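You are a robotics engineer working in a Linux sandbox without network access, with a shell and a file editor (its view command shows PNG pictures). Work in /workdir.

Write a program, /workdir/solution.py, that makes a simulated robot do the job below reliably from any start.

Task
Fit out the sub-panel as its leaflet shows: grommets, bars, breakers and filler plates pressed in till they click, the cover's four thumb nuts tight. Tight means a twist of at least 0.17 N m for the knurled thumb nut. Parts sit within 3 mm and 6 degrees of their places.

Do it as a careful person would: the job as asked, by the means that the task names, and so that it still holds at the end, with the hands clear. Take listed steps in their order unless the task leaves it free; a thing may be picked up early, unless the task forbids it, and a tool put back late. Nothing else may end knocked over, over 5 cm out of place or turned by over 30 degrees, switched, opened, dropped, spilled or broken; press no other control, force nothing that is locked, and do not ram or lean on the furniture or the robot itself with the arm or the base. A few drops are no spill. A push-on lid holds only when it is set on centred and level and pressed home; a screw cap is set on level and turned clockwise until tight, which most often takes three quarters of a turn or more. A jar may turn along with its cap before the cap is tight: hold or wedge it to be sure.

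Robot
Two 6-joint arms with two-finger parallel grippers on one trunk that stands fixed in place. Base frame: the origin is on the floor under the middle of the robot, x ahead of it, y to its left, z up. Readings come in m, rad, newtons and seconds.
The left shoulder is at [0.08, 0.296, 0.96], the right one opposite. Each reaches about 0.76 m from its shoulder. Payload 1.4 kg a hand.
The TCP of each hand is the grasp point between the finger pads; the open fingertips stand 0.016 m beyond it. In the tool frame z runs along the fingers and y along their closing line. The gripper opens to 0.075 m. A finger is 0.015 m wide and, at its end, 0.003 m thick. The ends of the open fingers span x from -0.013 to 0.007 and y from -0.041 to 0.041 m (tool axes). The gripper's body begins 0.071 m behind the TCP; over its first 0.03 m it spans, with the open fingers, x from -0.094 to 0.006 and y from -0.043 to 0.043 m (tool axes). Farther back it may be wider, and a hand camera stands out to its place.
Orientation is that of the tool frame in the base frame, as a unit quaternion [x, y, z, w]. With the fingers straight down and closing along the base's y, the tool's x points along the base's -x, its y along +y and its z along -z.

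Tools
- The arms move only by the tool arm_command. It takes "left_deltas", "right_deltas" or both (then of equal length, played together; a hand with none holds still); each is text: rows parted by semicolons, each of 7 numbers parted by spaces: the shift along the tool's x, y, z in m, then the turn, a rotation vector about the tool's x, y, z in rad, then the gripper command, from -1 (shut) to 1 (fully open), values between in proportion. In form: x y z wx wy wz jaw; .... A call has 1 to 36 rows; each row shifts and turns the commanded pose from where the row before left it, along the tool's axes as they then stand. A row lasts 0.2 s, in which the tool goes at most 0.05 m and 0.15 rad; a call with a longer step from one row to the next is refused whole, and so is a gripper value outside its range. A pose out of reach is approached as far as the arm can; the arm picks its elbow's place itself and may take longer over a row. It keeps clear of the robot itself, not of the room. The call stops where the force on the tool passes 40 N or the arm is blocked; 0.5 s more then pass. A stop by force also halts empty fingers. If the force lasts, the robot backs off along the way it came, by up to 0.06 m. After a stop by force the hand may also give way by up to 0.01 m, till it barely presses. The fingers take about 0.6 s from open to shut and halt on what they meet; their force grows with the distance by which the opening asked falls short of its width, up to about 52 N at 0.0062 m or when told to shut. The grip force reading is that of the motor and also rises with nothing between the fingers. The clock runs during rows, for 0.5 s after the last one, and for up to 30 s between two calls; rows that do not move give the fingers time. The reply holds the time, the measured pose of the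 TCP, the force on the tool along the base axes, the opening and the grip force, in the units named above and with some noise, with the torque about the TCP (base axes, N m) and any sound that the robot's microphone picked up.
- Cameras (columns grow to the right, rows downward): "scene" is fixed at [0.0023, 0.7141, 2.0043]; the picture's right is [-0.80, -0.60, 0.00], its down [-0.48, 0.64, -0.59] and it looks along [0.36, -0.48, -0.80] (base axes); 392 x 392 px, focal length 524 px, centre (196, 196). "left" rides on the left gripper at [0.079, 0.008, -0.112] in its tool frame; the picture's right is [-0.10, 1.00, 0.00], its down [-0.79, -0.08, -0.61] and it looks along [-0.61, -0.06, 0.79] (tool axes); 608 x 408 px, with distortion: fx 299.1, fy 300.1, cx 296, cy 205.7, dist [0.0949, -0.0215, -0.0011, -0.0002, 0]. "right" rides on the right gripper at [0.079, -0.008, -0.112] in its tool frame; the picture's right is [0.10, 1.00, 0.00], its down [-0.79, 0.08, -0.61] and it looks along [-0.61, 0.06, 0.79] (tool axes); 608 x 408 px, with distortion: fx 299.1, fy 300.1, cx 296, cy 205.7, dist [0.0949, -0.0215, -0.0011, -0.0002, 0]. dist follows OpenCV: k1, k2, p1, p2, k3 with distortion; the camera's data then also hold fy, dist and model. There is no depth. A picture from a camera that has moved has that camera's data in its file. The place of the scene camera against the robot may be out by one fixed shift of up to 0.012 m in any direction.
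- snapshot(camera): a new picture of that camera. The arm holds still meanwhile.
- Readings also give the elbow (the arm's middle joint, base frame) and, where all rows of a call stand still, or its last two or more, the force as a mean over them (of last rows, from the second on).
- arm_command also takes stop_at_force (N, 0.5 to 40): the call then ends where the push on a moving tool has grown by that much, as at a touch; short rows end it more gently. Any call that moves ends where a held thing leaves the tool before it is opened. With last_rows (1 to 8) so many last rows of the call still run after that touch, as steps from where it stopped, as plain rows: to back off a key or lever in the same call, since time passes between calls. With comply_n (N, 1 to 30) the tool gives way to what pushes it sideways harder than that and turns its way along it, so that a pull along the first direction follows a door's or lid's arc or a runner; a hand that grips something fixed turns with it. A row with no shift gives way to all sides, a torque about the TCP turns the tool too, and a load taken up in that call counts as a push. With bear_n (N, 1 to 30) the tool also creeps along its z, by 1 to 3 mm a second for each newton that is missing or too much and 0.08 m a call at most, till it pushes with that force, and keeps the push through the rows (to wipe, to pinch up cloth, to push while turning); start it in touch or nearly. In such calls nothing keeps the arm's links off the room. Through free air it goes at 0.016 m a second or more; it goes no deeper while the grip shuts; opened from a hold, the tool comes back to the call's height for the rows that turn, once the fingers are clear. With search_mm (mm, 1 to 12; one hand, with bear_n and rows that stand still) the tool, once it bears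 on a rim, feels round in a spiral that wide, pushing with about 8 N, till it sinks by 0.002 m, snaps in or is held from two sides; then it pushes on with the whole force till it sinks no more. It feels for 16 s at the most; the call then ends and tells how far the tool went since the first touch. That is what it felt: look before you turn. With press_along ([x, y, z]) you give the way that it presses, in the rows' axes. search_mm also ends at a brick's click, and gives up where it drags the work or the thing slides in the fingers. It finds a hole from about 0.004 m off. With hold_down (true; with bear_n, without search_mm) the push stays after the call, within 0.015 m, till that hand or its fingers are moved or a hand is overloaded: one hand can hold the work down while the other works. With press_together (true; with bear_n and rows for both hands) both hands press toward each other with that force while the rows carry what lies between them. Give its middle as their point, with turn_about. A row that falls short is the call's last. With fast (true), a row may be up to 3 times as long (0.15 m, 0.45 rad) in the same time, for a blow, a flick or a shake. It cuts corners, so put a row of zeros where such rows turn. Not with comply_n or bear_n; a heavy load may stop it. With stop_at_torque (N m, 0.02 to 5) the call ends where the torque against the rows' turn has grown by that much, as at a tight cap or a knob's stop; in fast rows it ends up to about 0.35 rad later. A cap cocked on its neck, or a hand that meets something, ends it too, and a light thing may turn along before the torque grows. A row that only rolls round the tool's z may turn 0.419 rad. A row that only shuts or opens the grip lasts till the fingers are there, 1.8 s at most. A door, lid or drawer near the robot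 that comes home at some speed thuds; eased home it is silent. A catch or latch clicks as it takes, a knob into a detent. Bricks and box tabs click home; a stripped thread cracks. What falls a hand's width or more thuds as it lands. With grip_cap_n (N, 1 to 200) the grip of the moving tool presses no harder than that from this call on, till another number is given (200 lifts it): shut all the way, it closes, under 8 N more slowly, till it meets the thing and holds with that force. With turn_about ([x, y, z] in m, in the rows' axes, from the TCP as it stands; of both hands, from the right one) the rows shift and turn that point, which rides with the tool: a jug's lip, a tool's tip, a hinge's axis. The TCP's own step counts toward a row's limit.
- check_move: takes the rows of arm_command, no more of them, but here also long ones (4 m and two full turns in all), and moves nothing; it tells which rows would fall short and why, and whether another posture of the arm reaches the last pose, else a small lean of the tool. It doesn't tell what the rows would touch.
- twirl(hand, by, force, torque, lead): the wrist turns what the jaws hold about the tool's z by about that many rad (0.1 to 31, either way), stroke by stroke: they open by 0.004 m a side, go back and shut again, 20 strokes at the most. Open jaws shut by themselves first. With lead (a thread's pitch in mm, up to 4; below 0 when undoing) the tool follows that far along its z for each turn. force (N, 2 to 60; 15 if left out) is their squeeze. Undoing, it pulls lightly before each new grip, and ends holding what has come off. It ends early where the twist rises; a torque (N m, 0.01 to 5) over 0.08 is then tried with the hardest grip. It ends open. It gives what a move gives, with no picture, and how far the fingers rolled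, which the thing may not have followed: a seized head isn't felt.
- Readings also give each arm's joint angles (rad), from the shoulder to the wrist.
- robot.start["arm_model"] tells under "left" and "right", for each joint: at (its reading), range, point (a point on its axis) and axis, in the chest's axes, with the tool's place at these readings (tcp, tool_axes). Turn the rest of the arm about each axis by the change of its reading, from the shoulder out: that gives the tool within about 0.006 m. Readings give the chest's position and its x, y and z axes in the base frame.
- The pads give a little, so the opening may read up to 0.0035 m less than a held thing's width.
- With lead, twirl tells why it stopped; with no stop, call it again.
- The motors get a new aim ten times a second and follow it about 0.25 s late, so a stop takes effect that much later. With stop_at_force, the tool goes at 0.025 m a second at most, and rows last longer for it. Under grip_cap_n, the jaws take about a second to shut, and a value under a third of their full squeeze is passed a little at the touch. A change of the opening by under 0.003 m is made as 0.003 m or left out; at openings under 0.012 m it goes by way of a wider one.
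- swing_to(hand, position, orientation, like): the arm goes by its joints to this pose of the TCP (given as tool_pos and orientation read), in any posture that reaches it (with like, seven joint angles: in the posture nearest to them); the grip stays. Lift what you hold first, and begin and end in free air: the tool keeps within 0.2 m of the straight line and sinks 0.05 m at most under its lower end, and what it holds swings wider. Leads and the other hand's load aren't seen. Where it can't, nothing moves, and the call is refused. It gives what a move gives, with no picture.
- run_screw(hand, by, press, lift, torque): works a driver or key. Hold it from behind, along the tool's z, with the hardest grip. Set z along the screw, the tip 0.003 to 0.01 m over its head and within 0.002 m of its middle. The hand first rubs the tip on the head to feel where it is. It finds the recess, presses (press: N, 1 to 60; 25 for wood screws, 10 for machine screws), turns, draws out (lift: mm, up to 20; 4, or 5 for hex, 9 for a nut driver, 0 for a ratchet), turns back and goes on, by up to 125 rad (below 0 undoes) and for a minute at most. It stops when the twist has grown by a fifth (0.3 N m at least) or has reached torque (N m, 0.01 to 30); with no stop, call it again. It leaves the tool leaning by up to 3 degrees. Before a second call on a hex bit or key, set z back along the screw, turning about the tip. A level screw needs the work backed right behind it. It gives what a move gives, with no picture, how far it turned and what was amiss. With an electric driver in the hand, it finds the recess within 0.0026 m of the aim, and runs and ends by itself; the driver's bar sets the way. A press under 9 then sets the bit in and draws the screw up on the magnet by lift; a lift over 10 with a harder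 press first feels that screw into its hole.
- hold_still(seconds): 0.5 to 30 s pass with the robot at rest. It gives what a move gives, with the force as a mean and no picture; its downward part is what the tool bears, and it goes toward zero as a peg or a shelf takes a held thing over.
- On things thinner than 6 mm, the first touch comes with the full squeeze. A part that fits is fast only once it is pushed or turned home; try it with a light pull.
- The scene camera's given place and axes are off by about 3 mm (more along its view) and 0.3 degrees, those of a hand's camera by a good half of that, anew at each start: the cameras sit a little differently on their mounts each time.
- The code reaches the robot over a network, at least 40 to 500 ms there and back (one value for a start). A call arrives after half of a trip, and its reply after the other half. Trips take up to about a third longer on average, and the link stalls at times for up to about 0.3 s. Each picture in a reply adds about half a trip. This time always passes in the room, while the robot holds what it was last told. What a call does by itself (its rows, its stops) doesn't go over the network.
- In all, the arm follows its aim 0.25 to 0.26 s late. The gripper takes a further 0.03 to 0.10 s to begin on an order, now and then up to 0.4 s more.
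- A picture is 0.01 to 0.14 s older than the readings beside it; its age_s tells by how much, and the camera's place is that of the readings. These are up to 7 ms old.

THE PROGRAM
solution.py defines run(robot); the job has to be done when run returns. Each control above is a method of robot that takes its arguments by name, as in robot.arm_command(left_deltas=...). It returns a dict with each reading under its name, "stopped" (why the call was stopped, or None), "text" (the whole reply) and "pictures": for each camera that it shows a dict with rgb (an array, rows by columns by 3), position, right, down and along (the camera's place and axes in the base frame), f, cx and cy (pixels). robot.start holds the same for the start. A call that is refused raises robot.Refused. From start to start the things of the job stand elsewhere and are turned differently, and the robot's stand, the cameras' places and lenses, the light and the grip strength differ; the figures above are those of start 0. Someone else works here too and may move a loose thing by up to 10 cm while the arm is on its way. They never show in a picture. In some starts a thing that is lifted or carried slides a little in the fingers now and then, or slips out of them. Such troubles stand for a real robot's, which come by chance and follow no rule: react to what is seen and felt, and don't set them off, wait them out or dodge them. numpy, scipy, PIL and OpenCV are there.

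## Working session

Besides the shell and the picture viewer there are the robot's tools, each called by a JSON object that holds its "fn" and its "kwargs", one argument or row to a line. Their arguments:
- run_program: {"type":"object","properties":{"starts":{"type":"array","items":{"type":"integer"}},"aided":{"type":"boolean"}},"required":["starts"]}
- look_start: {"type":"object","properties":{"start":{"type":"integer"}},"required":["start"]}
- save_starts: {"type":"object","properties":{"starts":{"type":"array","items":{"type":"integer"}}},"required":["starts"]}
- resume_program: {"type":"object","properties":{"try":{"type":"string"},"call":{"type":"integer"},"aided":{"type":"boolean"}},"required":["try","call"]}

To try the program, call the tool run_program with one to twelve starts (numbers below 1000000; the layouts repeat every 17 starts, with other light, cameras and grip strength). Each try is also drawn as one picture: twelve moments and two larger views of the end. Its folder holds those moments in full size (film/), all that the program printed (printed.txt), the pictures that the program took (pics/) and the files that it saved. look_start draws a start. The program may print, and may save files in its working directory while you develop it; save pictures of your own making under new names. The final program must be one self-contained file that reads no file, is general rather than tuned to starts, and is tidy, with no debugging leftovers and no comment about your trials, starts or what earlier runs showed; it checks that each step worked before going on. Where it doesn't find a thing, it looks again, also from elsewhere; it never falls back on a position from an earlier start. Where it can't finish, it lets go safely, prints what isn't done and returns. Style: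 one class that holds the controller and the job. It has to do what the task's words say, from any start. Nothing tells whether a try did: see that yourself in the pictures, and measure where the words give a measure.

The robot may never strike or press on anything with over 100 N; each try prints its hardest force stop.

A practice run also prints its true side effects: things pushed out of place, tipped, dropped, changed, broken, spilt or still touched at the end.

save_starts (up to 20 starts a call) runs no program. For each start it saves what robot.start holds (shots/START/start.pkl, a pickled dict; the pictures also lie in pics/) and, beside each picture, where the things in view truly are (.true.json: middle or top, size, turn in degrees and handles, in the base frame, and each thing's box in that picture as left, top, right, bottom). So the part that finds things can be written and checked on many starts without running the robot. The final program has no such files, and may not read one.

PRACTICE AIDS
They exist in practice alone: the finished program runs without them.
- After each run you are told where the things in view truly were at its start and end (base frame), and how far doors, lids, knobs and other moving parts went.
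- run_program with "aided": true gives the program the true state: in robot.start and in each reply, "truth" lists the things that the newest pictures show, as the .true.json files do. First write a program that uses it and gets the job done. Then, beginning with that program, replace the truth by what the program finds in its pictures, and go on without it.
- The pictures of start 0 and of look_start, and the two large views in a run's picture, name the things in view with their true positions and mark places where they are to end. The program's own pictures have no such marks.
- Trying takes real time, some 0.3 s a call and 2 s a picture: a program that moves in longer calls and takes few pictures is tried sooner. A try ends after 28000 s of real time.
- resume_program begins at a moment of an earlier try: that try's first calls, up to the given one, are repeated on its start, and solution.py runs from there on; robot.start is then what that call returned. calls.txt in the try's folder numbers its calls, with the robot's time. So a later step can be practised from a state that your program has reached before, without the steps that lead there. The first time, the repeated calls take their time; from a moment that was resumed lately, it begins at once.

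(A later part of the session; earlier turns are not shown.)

```bash
cd /workdir; cat src/h_plan.py src/i_act.py
```

```text
    # ------------------------------------------------------------ planning how to hold a part

    def obstacles(self, without=None):
        return self.scene(without) + self.bounds + [(TRUNK, np.eye(4))]

    def ease(self, hand, poses, grips, things, spare=0.01, doubt=0.0015, rise=0.04):
        """From 0 to 1 for each pose of a part and each grip: how well the hand gets there from above."""
        down = -poses[:, Z, :3] @ grips.tool[:, :3, Z].T
        score, (i, k) = np.zeros(down.shape), np.nonzero(down > 0.35)
        tools = poses[i] @ grips.tool[k]
        reach = np.min([slack(hand.arm, self.joints(hand, lifted(tools, height))) for height in (0, rise)], 0)
        i, k, tools, reach = (a[reach > 0] for a in (i, k, tools, reach))
        room = self.arm_room(hand, self.joints(hand, lifted(tools, 0.003)), things, np.minimum((grips.width + grips.extra)[k] + spare, FULL_OPENING))
        least = -0.0005 if hand.held and len(grips.tool) == 1 else doubt
        roomy = np.interp(room - least, (0, 0.001 + 2 * doubt, 0.008), (0, 0.85, 1))
        score[i, k] = np.sqrt((reach / 0.35).clip(0, 1)) * (0.6 + 0.4 * down[i, k]) * roomy
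        return score

    def varied(self, scores):
        """The more has gone wrong, the more a choice is left to chance."""
        return scores * self.random.uniform(0.7 ** self.mishaps, 1, np.shape(scores))

    def inside(self, spots):
        """How far spots lie within the table's edges."""
        return -(spots[..., :2] @ self.area[:, :2].T + self.area[:, 2]).max(-1)

    def stages(self, part, rest, shapes=()):
        """Free places on the table where a part can be laid thus to be taken anew, each with its yaws."""
        things, kind = self.scene(part)[1:] + [(TRUNK, frame((0.02, 0, -0.06)))], part.kind
        spots = grid(np.arange(0.2, 0.75, 0.02), np.arange(-0.55, 0.55, 0.02), [TABLE_Z + 0.005])
        free = gaps(things, spots, 0.16) - 0.012 - (kind.model.high - kind.model.low)[:2].min() / 2
        free = np.min([free, 3 * self.inside(spots) - 0.3 * kind.radius, gaps(shapes, spots, 0.1) - 0.025], 0)
        free, places = free.clip(0, 0.04) / (0.2 + norm(spots[:, :2] - (0.35, 0))), []
        while len(places) < 12 and free.any():
            spot = spots[free.argmax()]
            free[norm(spots - spot) < (0.04 if kind.name == 'cover' else 0.07)] = 0
            poses = flat_poses(grid([spot[X]], [spot[Y]], np.radians(np.arange(0, 360, 15))), TABLE_Z) @ rest.pose
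            skins = put(poses, kind.skin)
            poses = poses[(self.inside(skins).min(1) > -0.01 - 4 * kind.radius ** 2) & (gaps(things, skins).min(1) > 0.012)
                          & (gaps(self.bounds, skins, 0.05).min(1) > 0.04) & (gaps(shapes, skins).min(1) > 0.015)]
            places += [poses] * (len(poses) > 0)
        return places

    def lay_out(self, views):
        """Note how far the table is seen to go, and poses for handing over: best beside the panel, so that nothing can fall into it."""
        spots = self.surface(0.02, 0)
        seen = [spots[self.misfit(views, spots) < 0.3], *(put(T, model.corners) for model, T in self.scene()[1:])]
        self.area = ConvexHull(np.vstack(seen)[:, :2]).equations
        back = max(put(inv(self.panel) @ T, model.corners)[:, Y].max() for model, T in self.scene()[1:])
        self.bounds = [(BACKDROP, self.panel @ frame((0, max(0, back - 0.19), 0)))]
        spots = grid(np.arange(0.28, 0.5, 0.02), np.arange(-0.2, 0.3, 0.02), [TABLE_Z])
        safety = np.minimum(gaps([(PANEL, self.panel)], spots, 0.07), self.inside(spots) + 0.02).clip(0, 0.07) / 0.07
        chosen = np.unique([np.argmax(safety - weight * norm(spots[:, :2] - (0.38, 0))) for weight in (2, 20)])
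        self.meetings = NS(poses=frame(spots[chosen, None] + 0.2 * UP, ATTITUDES).reshape(-1, 4, 4),
                           worth=np.repeat(0.4 + 0.6 * safety[chosen], len(ATTITUDES)))

    def offering(self, hand, part, grips):
        """From 0 to 1 for each grip: how well a hand can hold a part thus at each of the poses for handing over."""
        score = np.zeros((len(grips.tool), len(self.meetings.poses)), np.float32)
        for row, tool in zip(score, grips.tool):
            tools = self.meetings.poses @ (frame(-part.kind.middle) @ tool)
            able = (put(tools, WRIST.corners).min(1)[:, [X, Z]] > (0.15, TABLE_Z + 0.1)).all(1) & (tools[:, Y, Z] * hand.side < 0.1)
            postures = inverse(hand.arm, tools[able]) - hand.errors[6:12]
            ease = np.sqrt((slack(hand.arm, postures) / 0.35 - 0.15).clip(0, 1))
            ease[ease > 0] *= (self.limb_room(hand, postures[ease > 0], [(TRUNK, np.eye(4))]) / 0.015).clip(0, 1)
            row[able] = ease
        return score

    @staticmethod
    def apart(first, second, wanted):
        """From 0 to 1 for each pair of grips: how much room two hands on one part leave each other."""
        room = np.zeros((len(first.tool), len(second.tool)))
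        for i, (tool, width) in enumerate(zip(first.tool, first.width)):
            k = np.flatnonzero(wanted[i] & (second.tool[:, :3, Z] @ tool[:3, Z] < 0.3))
            things = hand_shapes(width, tool)[:2] + hand_shapes(width + 0.012, tool)
            room[i, k] = hand_room(things, second.tool[k], np.minimum(second.width[k] + 0.012, FULL_OPENING))
        spread = norm(put(first.tool, BULK_POINTS[0])[:, None] - put(second.tool, BULK_POINTS[0]))
        return ((room - 0.002) / 0.006).clip(0, 1) * ((spread - 0.1) / 0.07).clip(0.1, 1)

    def prospects(self, hand, part, grips, task, depth, memo):
        """For each grip: how well the part gets from there to its seat with so many changes of grip, and the next step."""
        if task is None:
            return np.ones(len(grips.tool)), [None] * len(grips.tool)
        things, full = self.obstacles(part), grips_of(part.kind.name)
        seats = self.panel @ task.seat @ spins(part.kind)
        score = np.zeros((len(seats), len(grips.tool)))
        score[:, grips.seats] = self.ease(hand, seats, subset(grips, grips.seats), things, 0.006, 0.0008, 0.04 + 0.04 * part.kind.name.endswith('breaker'))
        for failure in self.failures:
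            score *= 1 - 0.75 * np.exp(-(norm(twist(inv(failure) @ seats[:, None] @ grips.tool)[..., 3:]) / 0.3) ** 2)
        value, steps = score.max(0), [NS(how='seat', pose=seats[i]) for i in score.argmax(0)]
        if not depth:
            return value, steps
        onward = {}
        for each in self.hands:
            if (each.name, depth) not in memo:
                memo[each.name, depth] = self.prospects(each, part, full, task, depth - 1, memo)[0] * full.worth
            useful = np.argsort(-memo[each.name, depth])[:min(80, np.count_nonzero(memo[each.name, depth]))]
            onward[each.name] = subset(full, useful), memo[each.name, depth][useful]

        def offer(scores, step):
            for k in np.flatnonzero(scores > value):
                value[k], steps[k] = scores[k], step(k)

        takes, worth = onward[self.other(hand).name]
        if part.kind.name != 'cover' and len(worth):
            takes.tool = about(Z, 0 if part.kind.turns else QUARTER) @ takes.tool
            mine, its = self.offering(hand, part, grips) * self.varied(self.meetings.worth), self.offering(self.other(hand), part, takes)
            pairs = np.array([(its[:, row > 0] * row[row > 0]).max(1, initial=0) for row in mine]) * worth
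            pairs *= (0.6 if part.kind.radius > 0.035 else 0.2) * self.apart(grips, takes, pairs > np.maximum(value[:, None] / 0.6, 0.01))
            offer(pairs.max(1), lambda k: NS(how='hand over', grip=subset(takes, pairs[k].argmax()), pose=self.meetings.poses[
                (mine[k] * its[pairs[k].argmax()]).argmax()] @ frame(-part.kind.middle)))
        rests = part.kind.rests[:(value.max() < 0.4) * (1 if depth < 2 else 9)]
        for i, rest in enumerate(rests):
            memo[i] = memo[i] if i in memo else self.stages(part, rest)
        for poses in (poses for i in range(len(rests)) for poses in memo[i]):
            after = np.max([(self.ease(each, poses, onward[each.name][0], things) * onward[each.name][1]).max(1, initial=0)
                            for each in self.hands], 0)
            if after.any():
                best = np.argsort(-after)[:np.count_nonzero(after)]
                poses, after = (poses[best], after[best, None]) if part.kind.turns else (poses, after.max())
                score = 0.5 * self.ease(hand, poses, grips, things) * self.varied(after)
                offer(score.max(0), lambda k: NS(how='stand', pose=poses[score[:, k].argmax()]))
        return value, steps

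    def best_pick(self, part, task, depth, every):
        """The hand and grip to take a part with, and how well the whole way to its seat promises to go."""
        grips, poses, best, memo = grips_of(part.kind.name, every), part.pose @ spins(part.kind), NS(value=0), {}
        for hand in self.hands:
            score = self.ease(hand, poses, grips, self.obstacles(part)) * grips.worth
            able = np.argsort(-score.max(0))[:np.count_nonzero(score.any(0))]
            able = able[np.unique(grips.way[able], return_index=True)[1]]
            if len(able):
                value, steps = self.prospects(hand, part, subset(grips, able), task, depth, memo)
                value *= self.varied(score.max(0)[able])
                k = value.argmax()
                if value[k] > best.value:
                    best = NS(value=value[k], hand=hand, part=part, grip=subset(grips, able[k]), step=steps[k],
                              ease=score.max(0)[able[k]] / grips.worth[able[k]],
                              pose=poses[score[:, able[k]].argmax()])
        return best

    # ------------------------------------------------------------ looking

    def survey(self, attempt=0):
        """Look over the table with both hands, calibrate the arms on the panel and find the parts."""
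        views = []
        for hand in self.hands if not attempt else ():
            self.fit_mount(self.view_of(hand, self.robot.start['pictures'][hand.name]))
        for hand in self.hands:
            if hand.astray:
                self.regain(hand)
            hand.jaw = -1
            self.move(hand, [self.home(hand)])
        for hand in self.hands:
            for heading, reach, height, lean in SURVEY:
                heading = np.radians(heading - 10 * attempt) * hand.side
                at = 0.06 + reach * np.cos(heading), 0.3 * hand.side + reach * np.sin(heading), height
                self.move(hand, [self.joints(hand, aimed(at, heading, np.radians(lean)))])
                views.append(self.snapshot(hand))
            hand.wood = wood_tone(views[-len(SURVEY):])
            self.move(hand, [self.home(hand)])
        self.survey_panel(views)
        for view in views: keep(self, view, 'survey')  #dbg
        self.bounds = [(BACKDROP, self.panel), (CLUTTER, self.panel)]
        self.search(6, views=views)
        self.bounds.pop()
        for _ in range(2):
            if any(map(self.missing, KINDS.values())):
                self.search(4, views=views)
        self.lay_out(views)

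    def survey_panel(self, views):
        """Find the panel in the first views and calibrate both arms on it."""
        spotted = [(view, found) for view in views if (found := self.spot_panel(view))]
        for view, found in sorted(spotted, key=lambda pair: pair[1].score):
            self.panel = view.pose @ found.T
            self.sight_panel(view, found)
        for doubt in (0.04, 0.015) if spotted else ():
            self.calibrate()
            self.sightings = []
            for view in views:
                self.check_panel(self.locate(view), doubt)
        if len({sighting.hand.name for sighting in self.sightings}) < 2:
            raise Setback('the panel does not show to both hands')
        self.calibrate()

    def check_panel(self, view, doubt=0.0):
        """Sight the panel where a view shows it, allowing for so much doubt about the way the camera points."""
        back = inv(view.pose)
        problem = view, PANEL, back @ self.panel, [(model, back @ T) for model, T in self.scene()[2:]]
        found = fit(*problem)
        if doubt and found and found.score < 0.56:
            found = seek(*problem, stiffness(0.006, doubt, inv(self.panel) @ view.pose @ frame((0, 0, -0.05))))
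        if found and found.score > (0.5 if doubt else 0.46) and found.count > 250:
            self.sight_panel(view, found)
        return found

    def look(self, hand, tag=''):
        """A new picture; where it shows the panel, it adds to the calibration."""
        self.carry()
        view, count = self.snapshot(hand), len(self.sightings)
        found = self.check_panel(view)
        if len(self.sightings) > count:
            off = twist(inv(self.panel) @ view.pose @ found.T)  #dbg
            self.calibrate()
            self.locate(view)
            self.carry()
            log(f'   panel {found.score:.2f} {found.count}', (off * 1000).round(1), (twist(inv(self.panel) @ view.pose @ found.T) * 1000).round(1))  #dbg
        keep(self, view, tag)  #dbg
        return view

    def vantages(self, hand, spot, distances):
        """Clear postures that have a spot in the free half of the picture, and the camera's pose at each."""
        toward = np.arctan2(*(spot - hand.arm.links[0])[[Y, X]])
        heading, lean, roll, ahead = grid(toward + np.radians([-60, -30, 0, 30, 60]), np.radians([-20, 0, 18, 36, 54, 72]),
                                          np.radians([-100, -50, 0, 50, 100]), distances).T
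        tools = aimed(spot, heading, lean, roll) @ frame(np.outer(ahead, (0.25, 0, -1)) - (0.045, 0, 0))
        postures = self.joints(hand, tools)
        high = put(tools, np.vstack([WRIST.corners, PAD]))[..., Z].min(1) > TABLE_Z + 0.1
        postures = postures[high & (slack(hand.arm, postures) > 0.15)]
        postures = postures[self.room_along(hand, postures) > 0.012] if len(postures) else postures
        return postures, self.tool(hand, postures) @ self.camera_mount(hand)

    def in_sight(self, camera, spots, without=None):
        """Which of these spots a camera at this pose would see."""
        back = inv(camera)
        P = put(back, spots)
        rays = P / np.maximum(P[:, 2:], 1e-3)
        framed = (np.abs(rays[:, :2]) < (0.85, 0.58)).all(1) & ((rays[:, Y] < -0.17) | (np.abs(rays[:, X]) > 0.25 + 0.6 * rays[:, Y]))
        things = self.scene(without)[1:] + [(TRUNK, np.eye(4))]
        framed[framed] = cast([(model, back @ T) for model, T in things], rays[framed]).depth > P[framed, Z] - 0.003
        return framed

    def search(self, count, near=None, views=None):
        """Look for the parts that are not known, about a spot or all over, wherever the given views show the least."""
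        log('SEARCH', count, near, [k.name for k in KINDS.values() if self.missing(k)])  #dbg
        spots = self.surface(0.02, 0)
        reach = np.min([norm((spots - hand.arm.links[0])[:, :2]) for hand in self.hands], 0)
        spots = spots[(gaps(self.scene()[1:], spots) > 0.008) & (reach < 0.76) & (spots[:, X] > 0.14)]
        need = np.ones(len(spots)) if near is None else np.exp(-(norm((spots - near)[:, :2]) / 0.12) ** 2)
        views = [] if views is None else views

        def shown(camera, spots):
            return self.in_sight(camera, spots) * (0.28 / norm(spots - camera[:3, 3])).clip(0, 0.9) ** 2

        for view in views:
            need *= 1 - shown(view.pose, spots)
        for _ in range(count):
            spot = spots[self.random.choice(len(spots), p=need ** 4 / (need ** 4).sum())]
            some = spots[self.random.choice(len(spots), 150, p=need ** 2 / (need ** 2).sum())]
            options = [(hand, *option) for hand in self.hands if not hand.held
                       for option in zip(*self.vantages(hand, spot, (0.14, 0.22, 0.3)))]
            options = [options[i] for i in self.random.permutation(len(options))[:60]]
            if options:
                hand, posture, _ = max(options, key=lambda option: shown(option[2], some).sum())
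                with suppress(NoRoom):
                    self.rest(self.other(hand))
                    hand.jaw = -1
                    self.travel(hand, posture)
                    views.append(self.look(hand, 'search'))
                    need *= 1 - shown(views[-1].pose, spots)
            need *= 1 - 0.5 * (norm(spots - spot) < 0.04)
        self.find_parts(views)

    def carry(self):
        for hand in self.hands:
            if hand.held:
                hand.held.pose = self.tool(hand) @ inv(hand.grip.tool)

    def held_pose(self, view, hand, tool, shift, turn):
        """Fit the held part to a view, from a grip and with so much sliding and turning between the pads."""
        part, mount = hand.held, self.camera_mount(hand)
        others = hand_shapes(hand.width, inv(mount), PALM) + self.around(view, part.pose, part)
        prior = stiffness((shift, 0.0004, shift), (0.01, turn, 0.01), tool @ frame(PAD))
        return seek(view, part.kind.model, inv(tool @ mount), others, prior)

    def fit_held(self, view, hand):
        """See how a part sits in the fingers. Depth is hard to judge, so it takes strong signs to believe that it has slid."""
        mount, best = self.camera_mount(hand), None
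        for spreads in ((0.0005, 0.04) if hand.grip.seen else (0.0015, 0.012), (0.005, 0.02), (0.007, 0.25)):
            found = self.held_pose(view, hand, hand.grip.tool, *spreads)
            if found:  #dbg
                log(f'   held {found.score:.2f} {found.count}', (twist(inv(hand.grip.tool @ frame(PAD)) @ inv(mount @ found.T) @ frame(PAD)) * 1000).round(1))  #dbg
            if found and found.score > (best.score + 0.1 if best else 0.3):
                best = found
            if best and best.score > 0.5:
                break
        if best:
            hand.grip.tool, hand.grip.seen = inv(mount @ best.T), hand.grip.seen or best.score > 0.4
            self.carry()
        return bool(best)

    def check_ends(self, view, hand):
        """A breaker's ends look much alike from afar: make sure that the held one is the right way round."""
        tools = about(Z, np.array([0, np.pi])) @ hand.grip.tool
        fits = [self.held_pose(view, hand, tool, 0.002, 0.02) for tool in tools]
        log('   ends', [round((found.good - 0.35).sum()) for found in fits if found])  #dbg
        if all(fits) and (fits[1].good - 0.35).sum() > (fits[0].good - 0.35).sum() + 5:
            hand.grip.tool, hand.grip.seen = tools[1], False
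            self.carry()
            raise Setback('the breaker is held end for end')

    # ------------------------------------------------------------ taking, handing over and standing a part

    def take(self, hand, part, grip):
        """Bring the fingers round a part and shut them; if they miss it, they open and withdraw."""
        pad = grip.tool @ frame(PAD)
        if self.reach(hand, part.pose @ grip.tool):
            off = twist(inv(part.pose @ pad) @ self.tool(hand) @ frame(PAD)) * (1, 0, 1, 0, 1, 0)
            self.set_jaw(hand, 0, grip_cap_n=200)
            log(f'   closed {hand.width * 1000:.1f} of {grip.width * 1000:.1f}', self.reading[hand.name + '_grip_force'])  #dbg
            if -0.0045 < hand.width - grip.width < 0.002 + 1.5 * grip.extra:
                hand.held, hand.grip = part, NS(**{**vars(grip), 'tool': pad @ untwist(off) @ frame(-PAD), 'seen': False, 'lay': part.pose})
                return True
            self.set_jaw(hand, max(hand.width, grip.width + grip.extra) + 0.012)
        self.withdraw(hand)
        return False

    def check_hold(self, hand):
        if hand.held and hand.width < hand.grip.width - 0.006:
            self.forget(hand.held)
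            hand.held, self.lost = None, self.tool(hand)[:3, 3]
            raise Setback('the part has left the fingers')

    def let_go(self, hand, spare):
        self.carry()
        hand.held = None
        self.set_jaw(hand, hand.grip.width + hand.grip.extra + spare)

    def inspect(self, hand, part, postures):
        """Look closely at a part, from one of these postures or else from a vantage; gives the view if all lies as was thought."""
        spot, dots = put(part.pose, part.kind.middle), put(part.pose, part.kind.few[:, :3])
        self.rest(self.other(hand))
        merits = np.minimum(slack(hand.arm, postures) / 10, self.room_along(hand, postures)).clip(-1, 0.012)
        if merits.max(initial=0) < 0.003:
            postures, cameras = self.vantages(hand, spot, (0.06, 0.1, 0.15, 0.22))
            merits = [self.in_sight(camera, dots, part).mean() / norm(camera[:3, 3] - spot) for camera in cameras]
        if not len(merits):
            raise NoRoom('there is no clear view of the part')
        self.travel(hand, postures[np.argmax(merits)])
        view = self.look(hand, 'inspect')
        return view if self.review(view, part) else self.search(2, spot, [view])

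    def pick(self, plan):
        """Check a part by eye and take it, unless it turns out to lie otherwise than was planned for."""
        hand, part, grip = plan.hand, plan.part, plan.grip
        part.pose, hand.jaw = plan.pose, min(1, 2 * (grip.width + grip.extra + 0.01) / FULL_OPENING - 1)
        tools = part.pose @ grip.tool @ frame(np.outer((0.06, 0.04, 0.02, 0), -UP))
        view = self.inspect(hand, part, self.joints(hand, lifted(tools, (TABLE_Z + 0.105 - tools[:, Z, 3]).clip(0.02 * np.arange(4), 0.1))))
        if not view or self.identify([self.read_paints(view, part)], part):
            return
        if self.ease(hand, part.pose[None], subset(grip, None), self.obstacles(part)) < 0.5 * plan.ease:
            return
        if not self.take(hand, part, grip):
            self.forget(part)
            self.lost = put(part.pose, part.kind.middle)
            raise Setback('the fingers missed the part')
        self.withdraw(hand)
        if not grip.extra:
            self.fit_held(self.look(hand, 'held'), hand)

    def hand_over(self, hand, step):
        taker, part, grip = self.other(hand), hand.held, step.grip
        self.rest(taker)
        self.travel(hand, self.joints(hand, step.pose @ hand.grip.tool))
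        self.carry()
        self.set_jaw(taker, grip.width + 0.012)
        self.travel(taker, self.joints(taker, self.way_out(taker, part.pose @ grip.tool)[1]))
        view = self.look(taker, 'offer')
        others = hand_shapes(hand.width, inv(view.pose) @ self.tool(hand), PALM)
        found = seek(view, part.kind.model, inv(view.pose) @ part.pose, others, stiffness(0.003, 0.025, frame(part.kind.middle)))
        if found: log(f'   offered {found.score:.2f} {found.count}', (twist(inv(part.pose) @ view.pose @ found.T) * 1000).round(1))  #dbg
        if found and found.score > 0.3:
            part.pose = view.pose @ found.T
        if not self.take(taker, part, grip):
            raise Setback('the other hand missed the part')
        self.let_go(hand, 0.012)
        self.withdraw(hand)
        self.rest(hand)
        self.fit_held(self.look(taker, 'taken'), taker)

    def stand(self, hand, step):
        T = step.pose @ hand.grip.tool
        self.rest(self.other(hand))
        self.travel(hand, self.raised(hand, T, 0.05))
        self.slide(hand, lifted(T, 0.005))
        self.settle(hand, lifted(T, 0.005), 0.002)
        self.slide(hand, lifted(T, -0.003), 0.004, free=False)
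        part = hand.held
        self.let_go(hand, 0.01)
        part.pose = frame((put(part.pose, part.kind.middle) - put(step.pose, part.kind.middle)) * (1, 1, 0)) @ step.pose
        self.withdraw(hand)
        self.recheck(self.look(hand, 'stood'), part)

    def put_down(self, hand, shapes=()):
        """Lay the held part on a free place that is clear of these shapes: in a way it can rest, else as it is held."""
        part, kind = hand.held, hand.held.kind
        held = [frame(turn=twist(aimed((0, 0, 0), 0, lean) @ inv(hand.grip.tool))[3:]) @ frame(-kind.middle) for lean in (0, 0.5)]
        lay = frame(turn=twist(hand.grip.lay)[3:]) @ frame(-kind.middle)
        for rests in ([lay] if hand.grip.extra else [rest.pose for rest in kind.rests], held):
            rests = [NS(pose=lifted(T, -put(T, kind.skin)[:, Z].min())) for T in rests]
            poses = np.concatenate([np.zeros((0, 4, 4))] + [poses for rest in rests for poses in self.stages(part, rest, shapes)])
            score = self.ease(hand, poses, subset(hand.grip, None), self.obstacles(part))
            if score.any():
                return self.stand(hand, NS(pose=poses[score.argmax()]))
        raise Setback('there is no place to lay the part')

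    def holder(self):
        return next((hand for hand in self.hands if hand.held), None)

    def choose(self, task, parts):
        """The best way to pick up one of some parts for a task, with as few changes of grip as will do."""
        plan = NS(value=0, ease=0)
        for every, depth, enough in ((False, 0, 0.3), (False, 1, 0.1), (False, 2, 0.02), (True, 1, 0.02), (True, 2, 0)):
            plan = max([plan] + [self.best_pick(part, task, depth, every) for part in parts], key=lambda plan: plan.value)
            if plan.value > enough:
                break
        if plan.value: log(f'pick {task.kind.name} {plan.hand.name} depth {depth} value {plan.value:.2f} then {plan.step.how} ease {plan.ease:.2f}', put(plan.pose, task.kind.middle).round(3))  #dbg
        return plan

    def bring(self, task):
        """Get a part for a task into a hand, held so that it can be seated; gives the hand and the seat."""
        for tries in range(16):
            hand = self.holder()
            if hand is None:
                parts = [part for part in self.loose() if part.kind is task.kind]
                plan = self.choose(task, parts)
                if plan.ease > 0.15 or not self.free(parts, task):
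                    if not plan.value:
                        raise NoWay(f'no {task.kind.name} within reach')
                    self.pick(plan)
                continue
            if hand.held.kind is not task.kind or hand.grip.extra:
                self.put_down(hand)
                continue
            memo = {}
            for depth in range(3):
                (value,), (step,) = self.prospects(hand, hand.held, subset(hand.grip, None), task, depth, memo)
                if value > 0.1 * 0.4 ** depth * 0.6 ** tries:
                    break
            log(f'{step.how} {hand.name} depth {depth} value {value:.2f}')  #dbg
            if not value:
                self.put_down(hand)
            elif step.how == 'seat':
                return hand, inv(self.panel) @ step.pose
            else:
                self.hand_over(hand, step) if step.how == 'hand over' else self.stand(hand, step)
        raise Setback('the part was not brought to its seat')
```

```bash
cd /workdir; cat src/i_free.py src/j_seat.py src/k_run.py
```

```text
    # ------------------------------------------------------------ freeing a part that no hand can take as it lies

    def square_pick(self, part):
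        return self.best_pick(part, None, 0, False)

    def rough_pick(self, part, count=9000):
        """A grip that meets its faces askew, which is good enough to lay a part elsewhere."""
        grips, own, best = grips_of(part.kind.name, True), [(part.kind.model, np.eye(4))], NS(value=0)
        grips, skew = subset(grips, self.random.integers(len(grips.tool), size=count)), self.random.uniform(-1, 1, (count, 3))
        skew *= (0.4, 0, 0.45)
        grips.tool = self.random.choice(spins(part.kind), count) @ grips.tool @ frame(PAD, skew) @ frame(-PAD)
        grips.extra, grips.worth = 0.018 * norm(skew), grips.worth * (1 - norm(skew) / 0.6).clip(0)
        for hand in self.hands:
            ease = self.ease(hand, part.pose[None], grips, self.obstacles(part))[0]
            for k in np.argsort(-ease * grips.worth)[:300]:
                grip = subset(grips, k)
                pads = PAD_POINTS + np.multiply.outer((-0.5, 0.5), [(0, grip.width - 0.004, 0)]) - 0.0015 * UP
                opened = HAND_POINTS + min(grip.width + grip.extra + 0.01, FULL_OPENING) * HAND_SPREAD
                if (ease[k] * grip.worth > max(best.value, 0.05) and (gaps(own, put(grip.tool, pads)) < 0).sum(1).min() > 5
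                        and gaps(own, put(grip.tool, opened)).min() > 0.002):
                    best = NS(value=ease[k] * grip.worth, hand=hand, part=part, grip=grip, ease=ease[k], pose=part.pose)
        return best

    def outlets(self, part):
        """Headings and lengths of the clear straight ways that bring a part to where it can be taken."""
        things, fixed, skin = self.obstacles(part), self.alone(self.obstacles, part), put(part.pose, part.kind.skin)
        grips = subset(grips_of(part.kind.name), np.flatnonzero(grips_of(part.kind.name).worth > 0.7)[::2])
        least, lengths = min(gaps(things[1:], skin).min(), 0.006) - 0.002, np.arange(0.01, 0.28, 0.01)
        for heading in twist(self.panel)[5] + np.radians(np.arange(0, 360, 22.5)):
            shifts = np.outer(lengths, about(Z, heading)[:3, X])
            clear = (gaps(things[1:], skin + shifts[:, None]).min(1) > least) & (self.inside(skin.mean(0) + shifts) > -0.04)
            for i in range(1, np.cumprod(clear).sum(), 2):
                poses = frame(shifts[i]) @ part.pose @ spins(part.kind)[::1 if part.kind.turns else 3]
                if any(self.ease(hand, poses, grips, fixed).max() > 0.45 for hand in self.hands):
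                    yield heading, lengths[i] + 0.01 * clear[min(i + 1, len(clear) - 1)]
                    break

    def pushers(self, sticks):
        """What can push: each hand's fingertips, or else the end of a stick that it can pick up."""
        for hand in self.hands:
            for width in () if sticks else (0, 0.011):
                yield NS(hand=hand, width=width, points=FINGER_TIPS + width * TIPS_SPREAD, mount=np.eye(4), ease=1, pick=None)
            for stick in sticks:
                grips, poses = grips_of(stick.kind.name, True), stick.pose @ spins(stick.kind)
                grips = subset(grips, put(grips.tool, PAD)[:, X] > 0.033)
                ease = self.ease(hand, poses, grips, self.obstacles(stick))
                able = np.argsort(-ease.max(0) * grips.worth)[:np.count_nonzero(ease.max(0) > 0.3)]
                for k in able[np.unique(grips.way[able], return_index=True)[1]]:
                    pick = NS(hand=hand, part=stick, grip=subset(grips, k), ease=ease[:, k].max(), pose=poses[ease[:, k].argmax()])
                    yield NS(hand=hand, width=grips.width[k], points=put(STICK, stick.kind.skin), mount=STICK @ grips.tool[k],
                             ease=pick.ease * grips.worth[k], pick=pick)

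    def best_push(self, part, sticks=()):
        """The stroke that promises best to push a part to where it can be taken."""
        best, outlets, skin, fronts = NS(value=0), list(self.outlets(part)), put(part.pose, part.kind.skin), {}
        for pusher in self.pushers(sticks) if outlets else ():
            hand, key = pusher.hand, pusher.points.tobytes()
            things = [thing for thing in self.obstacles(part) if not (pusher.pick and thing[1] is pusher.pick.part.pose)]
            fronts[key] = fronts.get(key) or pushing_poses(pusher.points, np.ptp(skin[:, Z]))
            for heading, length in outlets:
                way, middle = about(Z, heading)[:3, X], put(part.pose, part.kind.middle)
                behind = middle + way * (((skin - middle) @ way).min() - 0.006)
                poses = frame((*behind[:2], skin[:, Z].min())) @ about(Z, heading) @ fronts[key][0]
                score = self.varied(fronts[key][1]) * pusher.ease * 0.1 / (0.1 + length)
                for run in np.linspace(0, length + 0.006, 2 + int(length / 0.02)):
                    poses, score = poses[score > best.value], score[score > best.value]
                    moved = frame(way * run) @ poses
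                    postures = self.joints(hand, moved @ pusher.mount)
                    cap = np.sqrt(np.minimum(slack(hand.arm, postures) / 0.25, 1).clip(0)) * (moved[:, Z, :3] @ pusher.mount[:3, Z] < -0.2)
                    if not cap.any():
                        break
                    room = np.minimum(self.arm_room(hand, postures[cap > 0], things, pusher.width),
                                      gaps(things, put(moved[cap > 0], pusher.points)).min(1))
                    cap[cap > 0] *= np.interp(room, (0.0005, 0.003, 0.006), (0, 0.7, 1))
                    score = np.minimum(score, cap * pusher.ease * 0.1 / (0.1 + length))
                    share = (run / (length + 0.006)) ** 0.7 * (run > min(length, 0.03))
                    if score.max() * share > best.value:
                        best = NS(**vars(pusher), value=score.max() * share, part=part, start=poses[score.argmax()], shift=way * run)
        return best

    def swept(self, plan):
        """The shapes for which a plan needs room."""
        if not hasattr(plan, 'shift'):
            return hand_shapes(plan.grip.width + plan.grip.extra + 0.01, plan.pose @ plan.grip.tool)
        shapes = self.swept(plan.pick) if plan.pick else []
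        for move in frame(np.linspace(0, plan.shift, 2 + int(norm(plan.shift) / 0.015))):
            shapes += hand_shapes(plan.width, move @ plan.start @ plan.mount) + [(plan.part.kind.model, move @ plan.part.pose)]
        return shapes

    def push(self, plan):
        """Look closely at a part, push it along and look for it again."""
        hand, part, spot = plan.hand, plan.part, put(plan.part.pose, plan.part.kind.middle)
        log(f'PUSH {part.kind.name} {hand.name} value {plan.value:.2f}', spot.round(3), plan.shift.round(3), 'stick' if plan.pick else plan.width)  #dbg
        hand.jaw = -1
        if not self.inspect(hand, part, np.zeros((0, 6))):
            return
        start, mount = frame((put(part.pose, part.kind.middle) - spot) * (1, 1, 0)) @ plan.start, plan.mount
        if plan.pick:
            self.pick(plan.pick)
            if not hand.held:
                return
            mount = STICK @ hand.grip.tool
        else:
            self.set_jaw(hand, plan.width)
        if self.reach(hand, start @ mount):
            for shift in np.linspace(0, plan.shift, 2 + int(norm(plan.shift) / 0.012))[1:8 if part.kind.turns else 12]:
                self.slide(hand, frame(shift) @ start @ mount, 0.005)
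                log('   pushed', (self.miss(hand, frame(shift) @ start @ mount) * 1000).round(1))  #dbg
                if norm(self.miss(hand, frame(shift) @ start @ mount)) > 0.012:
                    break
            part.pose = frame(shift * (1 - 0.006 / norm(shift))) @ part.pose
        self.withdraw(hand)
        if hand.held:
            self.put_down(hand, [(part.kind.model, part.pose)])
        self.forget(part)
        self.search(3, put(part.pose, part.kind.middle))

    def set_aside(self, plan, shapes=()):
        """Pick up a part as planned and lay it somewhere clear of these shapes."""
        log('ASIDE', plan.part.kind.name, plan.hand.name, f'value {plan.value:.2f} extra {plan.grip.extra * 1000:.0f}', put(plan.pose, plan.part.kind.middle).round(3))  #dbg
        self.pick(plan)
        if self.holder():
            self.put_down(self.holder(), shapes)

    def alone(self, planner, part, *more):
        """A plan made as if no other parts lay about."""
        known, self.parts = self.parts, [part, *more, *(other for other in self.parts if other.fitted)]
        plan, self.parts = planner(part), known
        return plan

    def make_room(self, plan):
        """Move one of the parts that are in the way of a plan; False if none can be moved."""
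        shapes, used = self.swept(plan), (plan.part, getattr(plan, 'pick', None) and plan.pick.part)
        others = [part for part in self.loose() if not any(part is own for own in used)]
        rooms = [gaps(shapes, put(part.pose, part.kind.skin)).min() for part in others]
        for i in np.argsort(rooms)[:np.count_nonzero(np.less(rooms, 0.008))]:
            for planner in (self.square_pick, self.rough_pick):
                aside = planner(others[i])
                if aside.value > 0.05:
                    self.set_aside(aside, shapes)
                    return True
        return False

    def free(self, parts, task=None):
        """Take one step toward getting at one of these parts, by the simplest means; False if none is of use."""
        sticks = [part for part in self.loose() if part.kind.name.endswith('bar') and not any(part is own for own in parts)]
        for part in parts if task else ():
            plan = self.alone(lambda part: self.choose(task, [part]), part)
            if plan.ease > 0.3 and self.make_room(plan):
                return True
        means = [(self.rough_pick, self.set_aside, []), (self.best_push, self.push, [])]
        for planner, act, more in means + [(lambda part: self.best_push(part, sticks), self.push, sticks)] * bool(sticks):
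            plan = max(map(planner, parts), key=lambda plan: plan.value, default=NS(value=0))
            if plan.value:
                act(plan)
                return True
            if any(plan.value and self.make_room(plan) for plan in (self.alone(planner, part, *more) for part in parts)):
                return True
        return False

    def gather(self):
        """Fetch the parts that lie out of reach while there is still a loose bar to do it with."""
        for _ in range(24):
            if self.holder() or not self.free([part for part in self.loose() if self.alone(self.square_pick, part).value < 0.2]):
                break

    # ------------------------------------------------------------ seating a part

    def seen_pose(self, view, thing, pose, at, spread):
        """Where a view shows a fixed thing (None: the panel), judged at one place on it."""
        back = inv(view.pose)
        others = [(model, back @ T) for model, T in self.scene(thing)[1 if thing else 2:]]
        found = fit(view, thing.kind.model if thing else PANEL, back @ pose, others, stiffness(spread, 0.004, at), (5, 3, 2, 1.5))
        if found: log(f'   local {found.score:.2f} {found.count}', (twist(inv(pose @ at) @ view.pose @ found.T @ at) * 1000).round(1))  #dbg
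        return view.pose @ found.T if found and found.score > 0.45 and found.count > 80 else pose

    def sight_seat(self, hand, seat):
        """Look at the held part and at its seat (given on the panel); gives the tool's pose that would seat it."""
        view = self.look(hand, 'hover')
        if not self.fit_held(view, hand):
            raise Setback('the part does not show in the fingers')
        if hand.held.kind.name.endswith('breaker'):
            self.check_ends(view, hand)
        panel = self.seen_pose(view, None, self.panel, seat, 0.001)
        for cover in self.parts if hand.held.kind.name == 'filler plate' else ():
            if cover.kind.name == 'cover':
                at = inv(cover.pose) @ self.panel @ seat
                shift = put(inv(panel) @ self.seen_pose(view, cover, cover.pose, at, 0.0015), at[:3, 3]) - seat[:3, 3]
                seat = frame(shift * (0.3, 1, 0)) @ seat
        return panel @ seat @ hand.grip.tool

    def hover(self, hand, seat):
        """Bring the held part as near over its seat as it can go untouched; gives the tool's pose that would seat it."""
        part, heights, sides = hand.held, np.arange(0.11, 0.011, -0.002), np.outer((0, 0.003, -0.003), self.panel[:3, X])
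        poses = lifted(frame(sides)[:, None] @ self.panel @ seat, heights)
        room = gaps(self.scene(part)[1:], put(poses, part.kind.skin)).min(-1)
        clear = np.cumprod(room > 0.004, 1).sum(1)
        side = np.argmax(clear + (3, 0, 0))
        high, low = heights[clear[0] - 1] + 0.003, heights[clear[side] - 1]
        self.rest(self.other(hand))
        self.travel(hand, self.raised(hand, lifted(self.panel @ seat @ hand.grip.tool, high), 0.02))
        for step in range(2):
            T = self.sight_seat(hand, seat)
            for height in (high, low)[:1 + step * bool(side)]:
                goal = lifted(frame(sides[side]) @ T, height)
                self.slide(hand, goal)
                self.settle(hand, goal, 0.001, self.foot(hand))
        return T

    @staticmethod
    def foot(hand):
        return inv(hand.grip.tool)[:3, 3]

    def lower(self, hand, T):
        """Let the held part down over its place till a light push sinks it no more; gives its height."""
        point = self.foot(hand)
        lowest, stalls = self.miss(hand, T, point)[Z], 0
        trace = []  #dbg
        while stalls < 3 and lowest > -0.006:
            if stalls < 2:
                self.correct(hand, lifted(T, self.miss(hand, T, point)[Z] - 0.003 - 0.001 * stalls), point, 0, False)
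            else:
                self.press(hand, T, np.outer((1, 2, 2), -UP), point)
            height = self.miss(hand, T, point)[Z]
            lowest, stalls = (height, 0) if height < lowest - 0.001 else (lowest, stalls + 1)
            trace.append(' '.join(map(str, (self.panel[:3, :3].T @ self.miss(hand, T, point) * 1000).round(1))) + ' |')  #dbg
        log('   down', len(trace), *trace[-2:])  #dbg
        return self.miss(hand, T, point)[Z]

    def wiggle(self, hand, T, sway):
        """Rub the held part round over its seat under a light load, so that it drops in where it is caught on a rim."""
        angle, size = np.arange(34) * 0.55, np.r_[np.linspace(0.25, 1, 30), 0.75, 0.5, 0.25, 0] * sway
        self.press(hand, T, np.c_[size * np.cos(angle), size * np.sin(angle), np.full(34, -2.0)], self.foot(hand))
        log('   wiggled', (self.panel[:3, :3].T @ self.miss(hand, T, self.foot(hand)) * 1000).round(1))  #dbg
        return self.miss(hand, T, self.foot(hand))[Z]

    def enter(self, hand, seat, depth, sway):
        """Feel the held part into its seat; yields the tool's pose each time that it sinks to within a depth of it."""
        T, deflections = self.hover(hand, seat), 0
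        for count, nudge in enumerate(NUDGES):
            if count:
                self.slide(hand, lifted(self.tool(hand), 0.008))
                T = self.sight_seat(hand, seat)
            aim = frame(self.panel[:3, :2] @ nudge) @ T
            self.settle(hand, lifted(aim, self.miss(hand, T, self.foot(hand))[Z]), 0.001, self.foot(hand), 5, 0.003)
            height = self.lower(hand, aim)
            for _ in range(3):
                if sway and height > -0.0005:
                    before, height = height, self.wiggle(hand, aim, sway)
                    if height < depth or height > before - 0.0015:
                        break
                    height = self.lower(hand, aim)
            miss = self.miss(hand, T, self.foot(hand))
            if height < depth and norm(miss[:2]) < 0.005:
                yield frame(miss * (1, 1, 0)) @ T
            deflections += norm((miss - self.panel[:3, :2] @ nudge)[:2]) > 0.0045
            if deflections > 2:
                break

    def leave(self, hand, pose, spare):
        part = hand.held
        self.let_go(hand, spare)
        part.pose, part.fitted = pose, True
        self.withdraw(hand)
        return part

    def push_home(self, hand, seat):
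        """Press the held part into its seat, ever harder till it clicks."""
        self.clicked, ramp = False, np.r_[np.linspace(0.1, 1, 10), 1, 1, 1, np.linspace(0.85, 0, 7)]
        depth = {'grommet': 0.006, 'filler plate': 0.003}.get(hand.held.kind.name, 0.004)
        for hardest, T in zip((25, 30, 36), self.enter(hand, seat, depth, SWAY)):
            for force in np.linspace(14, hardest, 3):
                try:
                    self.press(hand, T, np.outer(force * ramp, -UP), self.foot(hand))
                except Setback:
                    self.check_hold(hand)
                    self.regain(hand)
                log(f'   thrust {force:.0f}', (self.panel[:3, :3].T @ self.miss(hand, T, self.foot(hand)) * 1000).round(1), np.degrees(twist(inv(self.panel @ seat) @ self.tool(hand) @ inv(hand.grip.tool))[3:]).round(1), self.clicked)  #dbg
                if self.clicked:
                    self.leave(hand, self.panel @ seat, 0.005)
                    return True
        return False

    def lay_cover(self, hand, seat):
        for _ in self.enter(hand, seat, 0.004, SWAY):
            cover = self.leave(hand, self.panel @ seat, 0.012)
            self.recheck(self.look(hand, 'laid'), cover)
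            return True
        return False

    def start_nut(self, hand, seat):
        for _ in self.enter(hand, seat, 0.011, 0):
            self.leave(hand, self.panel @ seat, 0.012).turns = 0
            return True
        return False

    # ------------------------------------------------------------ winding a nut down

    def best_arc(self, nut):
        """The hand, and its poses in steps of 3 degrees clockwise, that turn a nut the farthest in one stroke."""
        grips, best = grips_of(nut.kind.name), NS(value=0)
        tools = lifted((nut.pose @ about(Z, np.radians(np.arange(0, -720, -3))))[:, None] @ grips.tool, 0.001)
        for hand in self.hands:
            postures = self.joints(hand, tools[:120])
            free = (slack(hand.arm, postures) > 0.08) & (tools[0, :, Z, Z] < -0.4)
            free[free] = self.arm_room(hand, postures[free], self.obstacles(nut), 0.038) > 0.0015
            for bend, worth in ((0.8, 1), (0, 0.5)):
                run = np.zeros(len(grips.tool), int)
                for i, row in enumerate(np.tile(free & (postures[..., 2] > bend), (2, 1))):
                    run = np.minimum((run + 1) * row, 80)
                    value = run * worth * grips.worth * tools[0, :, Z, Z] ** 2
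                    k = value.argmax()
                    if value[k] > best.value:
                        best = NS(value=value[k], hand=hand, tools=tools[i + 1 - run[k]:i + 1, k], grip=subset(grips, k))
        if best.value < 1:
            raise Setback('no hand can turn the nut')
        return best

    def grip_nut(self, hand, T, point, squeeze):
        self.settle(hand, T, 0.0012, point, tries=5)
        self.set_jaw(hand, 0, grip_cap_n=squeeze)
        log(f'   nut gripped {hand.width * 1000:.1f}')  #dbg
        if abs(hand.width - 0.023) > 0.003:
            raise Setback('the nut is not between the fingers')

    def twist_on(self, hand):
        """The twist on a nut, as both the wrist's lag and the reading show it."""
        lag = (hand.aim - hand.q - hand.bias - STICTION)[5] * SPRINGS[5] / -self.tool(hand)[Z, Z]
        if lag > 0.15: log(f'   twist {lag:.2f}/{hand.moment[Z]:.2f}')  #dbg
        return min(lag, hand.moment[Z])

    def turn(self, hand, pieces, **options):
        """Turn the gripped nut along an arc, piece by piece; True as soon as it takes the full twist."""
        for piece in pieces:
            self.move(hand, self.joints(hand, piece), free=False, **options)
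            if self.twist_on(hand) > TIGHT:
                return True
        return False

    def wind(self, nut):
        """Turn a nut down its stud stroke by stroke, till it takes the full twist."""
        arc = self.best_arc(nut)
        hand, point, limit, snug, tight = arc.hand, inv(arc.grip.tool)[:3, 3], max(9, nut.turns + 3), False, False
        log(f'   arc {hand.name} {len(arc.tools) * 3} lean {np.degrees(np.arccos(-arc.tools[0, Z, Z])):.0f}')  #dbg
        self.rest(self.other(hand))
        hand.jaw = 2 * 0.038 / FULL_OPENING - 1
        self.travel(hand, self.raised(hand, arc.tools[0], 0.04))
        at = inv(self.panel) @ nut.pose
        tools = frame(put(self.seen_pose(self.look(hand, 'nut'), None, self.panel, at, 0.001), at[:3, 3]) - nut.pose[:3, 3]) @ arc.tools
        self.settle(hand, lifted(tools[0], 0.02), 0.002, point)
        self.slide(hand, tools[0])
        while nut.turns < limit:
            self.grip_nut(hand, tools[0], point, 35 if nut.turns < 5 and not snug else 200)
            if snug:
                tight, snug = self.turn(hand, tools[1:12, None]), False
            else:
                late = nut.turns + len(tools) / 120 > 5.3
                try:
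                    pieces = np.array_split(tools[1:], late * len(tools) // 20 + 1)
                    snug = self.turn(hand, pieces, stop_at_torque=0.25 if late else 0.35) or nut.turns > 7
                except Setback:
                    snug = True
                log(f'   stroke {nut.turns:.1f}', hand.moment, ((hand.aim - hand.q) * 1000).round(), (self.miss(hand, tools[0], point) * 1000).round(1))  #dbg
            done = norm(twist(inv(tools) @ self.tool(hand))[:, 3:]).argmin()
            nut.turns += (done + 1) / 120
            self.set_jaw(hand, 0.038, grip_cap_n=200)
            if hand.astray:
                self.regain(hand)
            if tight:
                break
            self.move(hand, self.joints(hand, tools[done::-1]))
        self.withdraw(hand)
        log(f'   wound {nut.turns:.1f}', tight)  #dbg
        return tight

    # ------------------------------------------------------------ the job

    def recover(self):
        """After a setback: get the hands free and under control, and look for what was lost."""
        for hand in self.hands:
            if hand.astray:
                self.regain(hand, 0.01)
            with suppress(Setback):
                self.check_hold(hand)
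        if all(hand.held for hand in self.hands):
            self.let_go(self.hands[0], 0.012)
            self.withdraw(self.hands[0])
        if self.lost is not None:
            spot, self.lost = self.lost, None
            self.search(3, spot)

    def step(self, task):
        """One try at a step of the leaflet; True if it is done."""
        nut = next((part for part in self.parts if part.fitted and norm((part.pose - self.panel @ task.seat)[:3, 3]) < 0.005), None)
        if task.kind.name == 'thumb nut' and nut:
            return self.wind(nut)
        if task.kind.name == 'neutral bar':
            self.gather()
        hand, seat = self.bring(task)
        checkpoint(self, 'brought')  #dbg
        if {'thumb nut': self.start_nut, 'cover': self.lay_cover}.get(task.kind.name, self.push_home)(hand, seat):
            return task.kind.name != 'thumb nut' or self.step(task)
        self.failures.append(self.panel @ seat @ hand.grip.tool)
        return False

    def do(self, task):
        """Try a step of the leaflet in ever more different ways; True if it is done."""
        trouble, self.failures = None, []
        for self.mishaps in range(7):
            try:
                if self.mishaps:
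                    self.recover()
                if isinstance(trouble, NoWay):
                    if self.mishaps > 1:
                        family = next(family for family in FAMILIES if task.kind in family)
                        self.parts = [part for part in self.parts if part.fitted or self.mishaps < 4 and part.kind not in family]
                    self.search(8 if self.mishaps == 1 else 12)
                if self.holder() and self.mishaps in (2, 5):
                    self.put_down(self.holder())
                trouble = None
                if self.step(task):
                    return True
                log('FAILED', task.place)  #dbg
            except (Setback, self.robot.Refused) as setback:
                log('SETBACK', task.place, setback)  #dbg
                trouble = setback
        return False

    def prepare(self):
        """Survey the table, from other places if that fails; False if the panel is not found."""
        for attempt in range(3):
            with suppress(Setback, self.robot.Refused):
                self.survey(attempt)
                return True
        return False

    def clear_away(self):
        """Lay down what is still held and take the hands out of the way."""
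        for hand in self.hands * 3:
            with suppress(Setback, self.robot.Refused):
                self.lost = None
                self.recover()
                if hand.held:
                    self.put_down(hand)
                self.rest(hand)

    def work(self):
        """Follow the leaflet as far as it goes; gives the steps that are not done."""
        undone = list(LEAFLET)
        if self.prepare():
            while undone and self.do(undone[0]):
                undone.pop(0)
            self.clear_away()
        return undone


def run(robot):
    undone = Job(robot).work()
    print('Not done: ' + ', '.join(f'{task.kind.name} ({task.place})' for task in undone) if undone else 'The panel is fitted out.')
```

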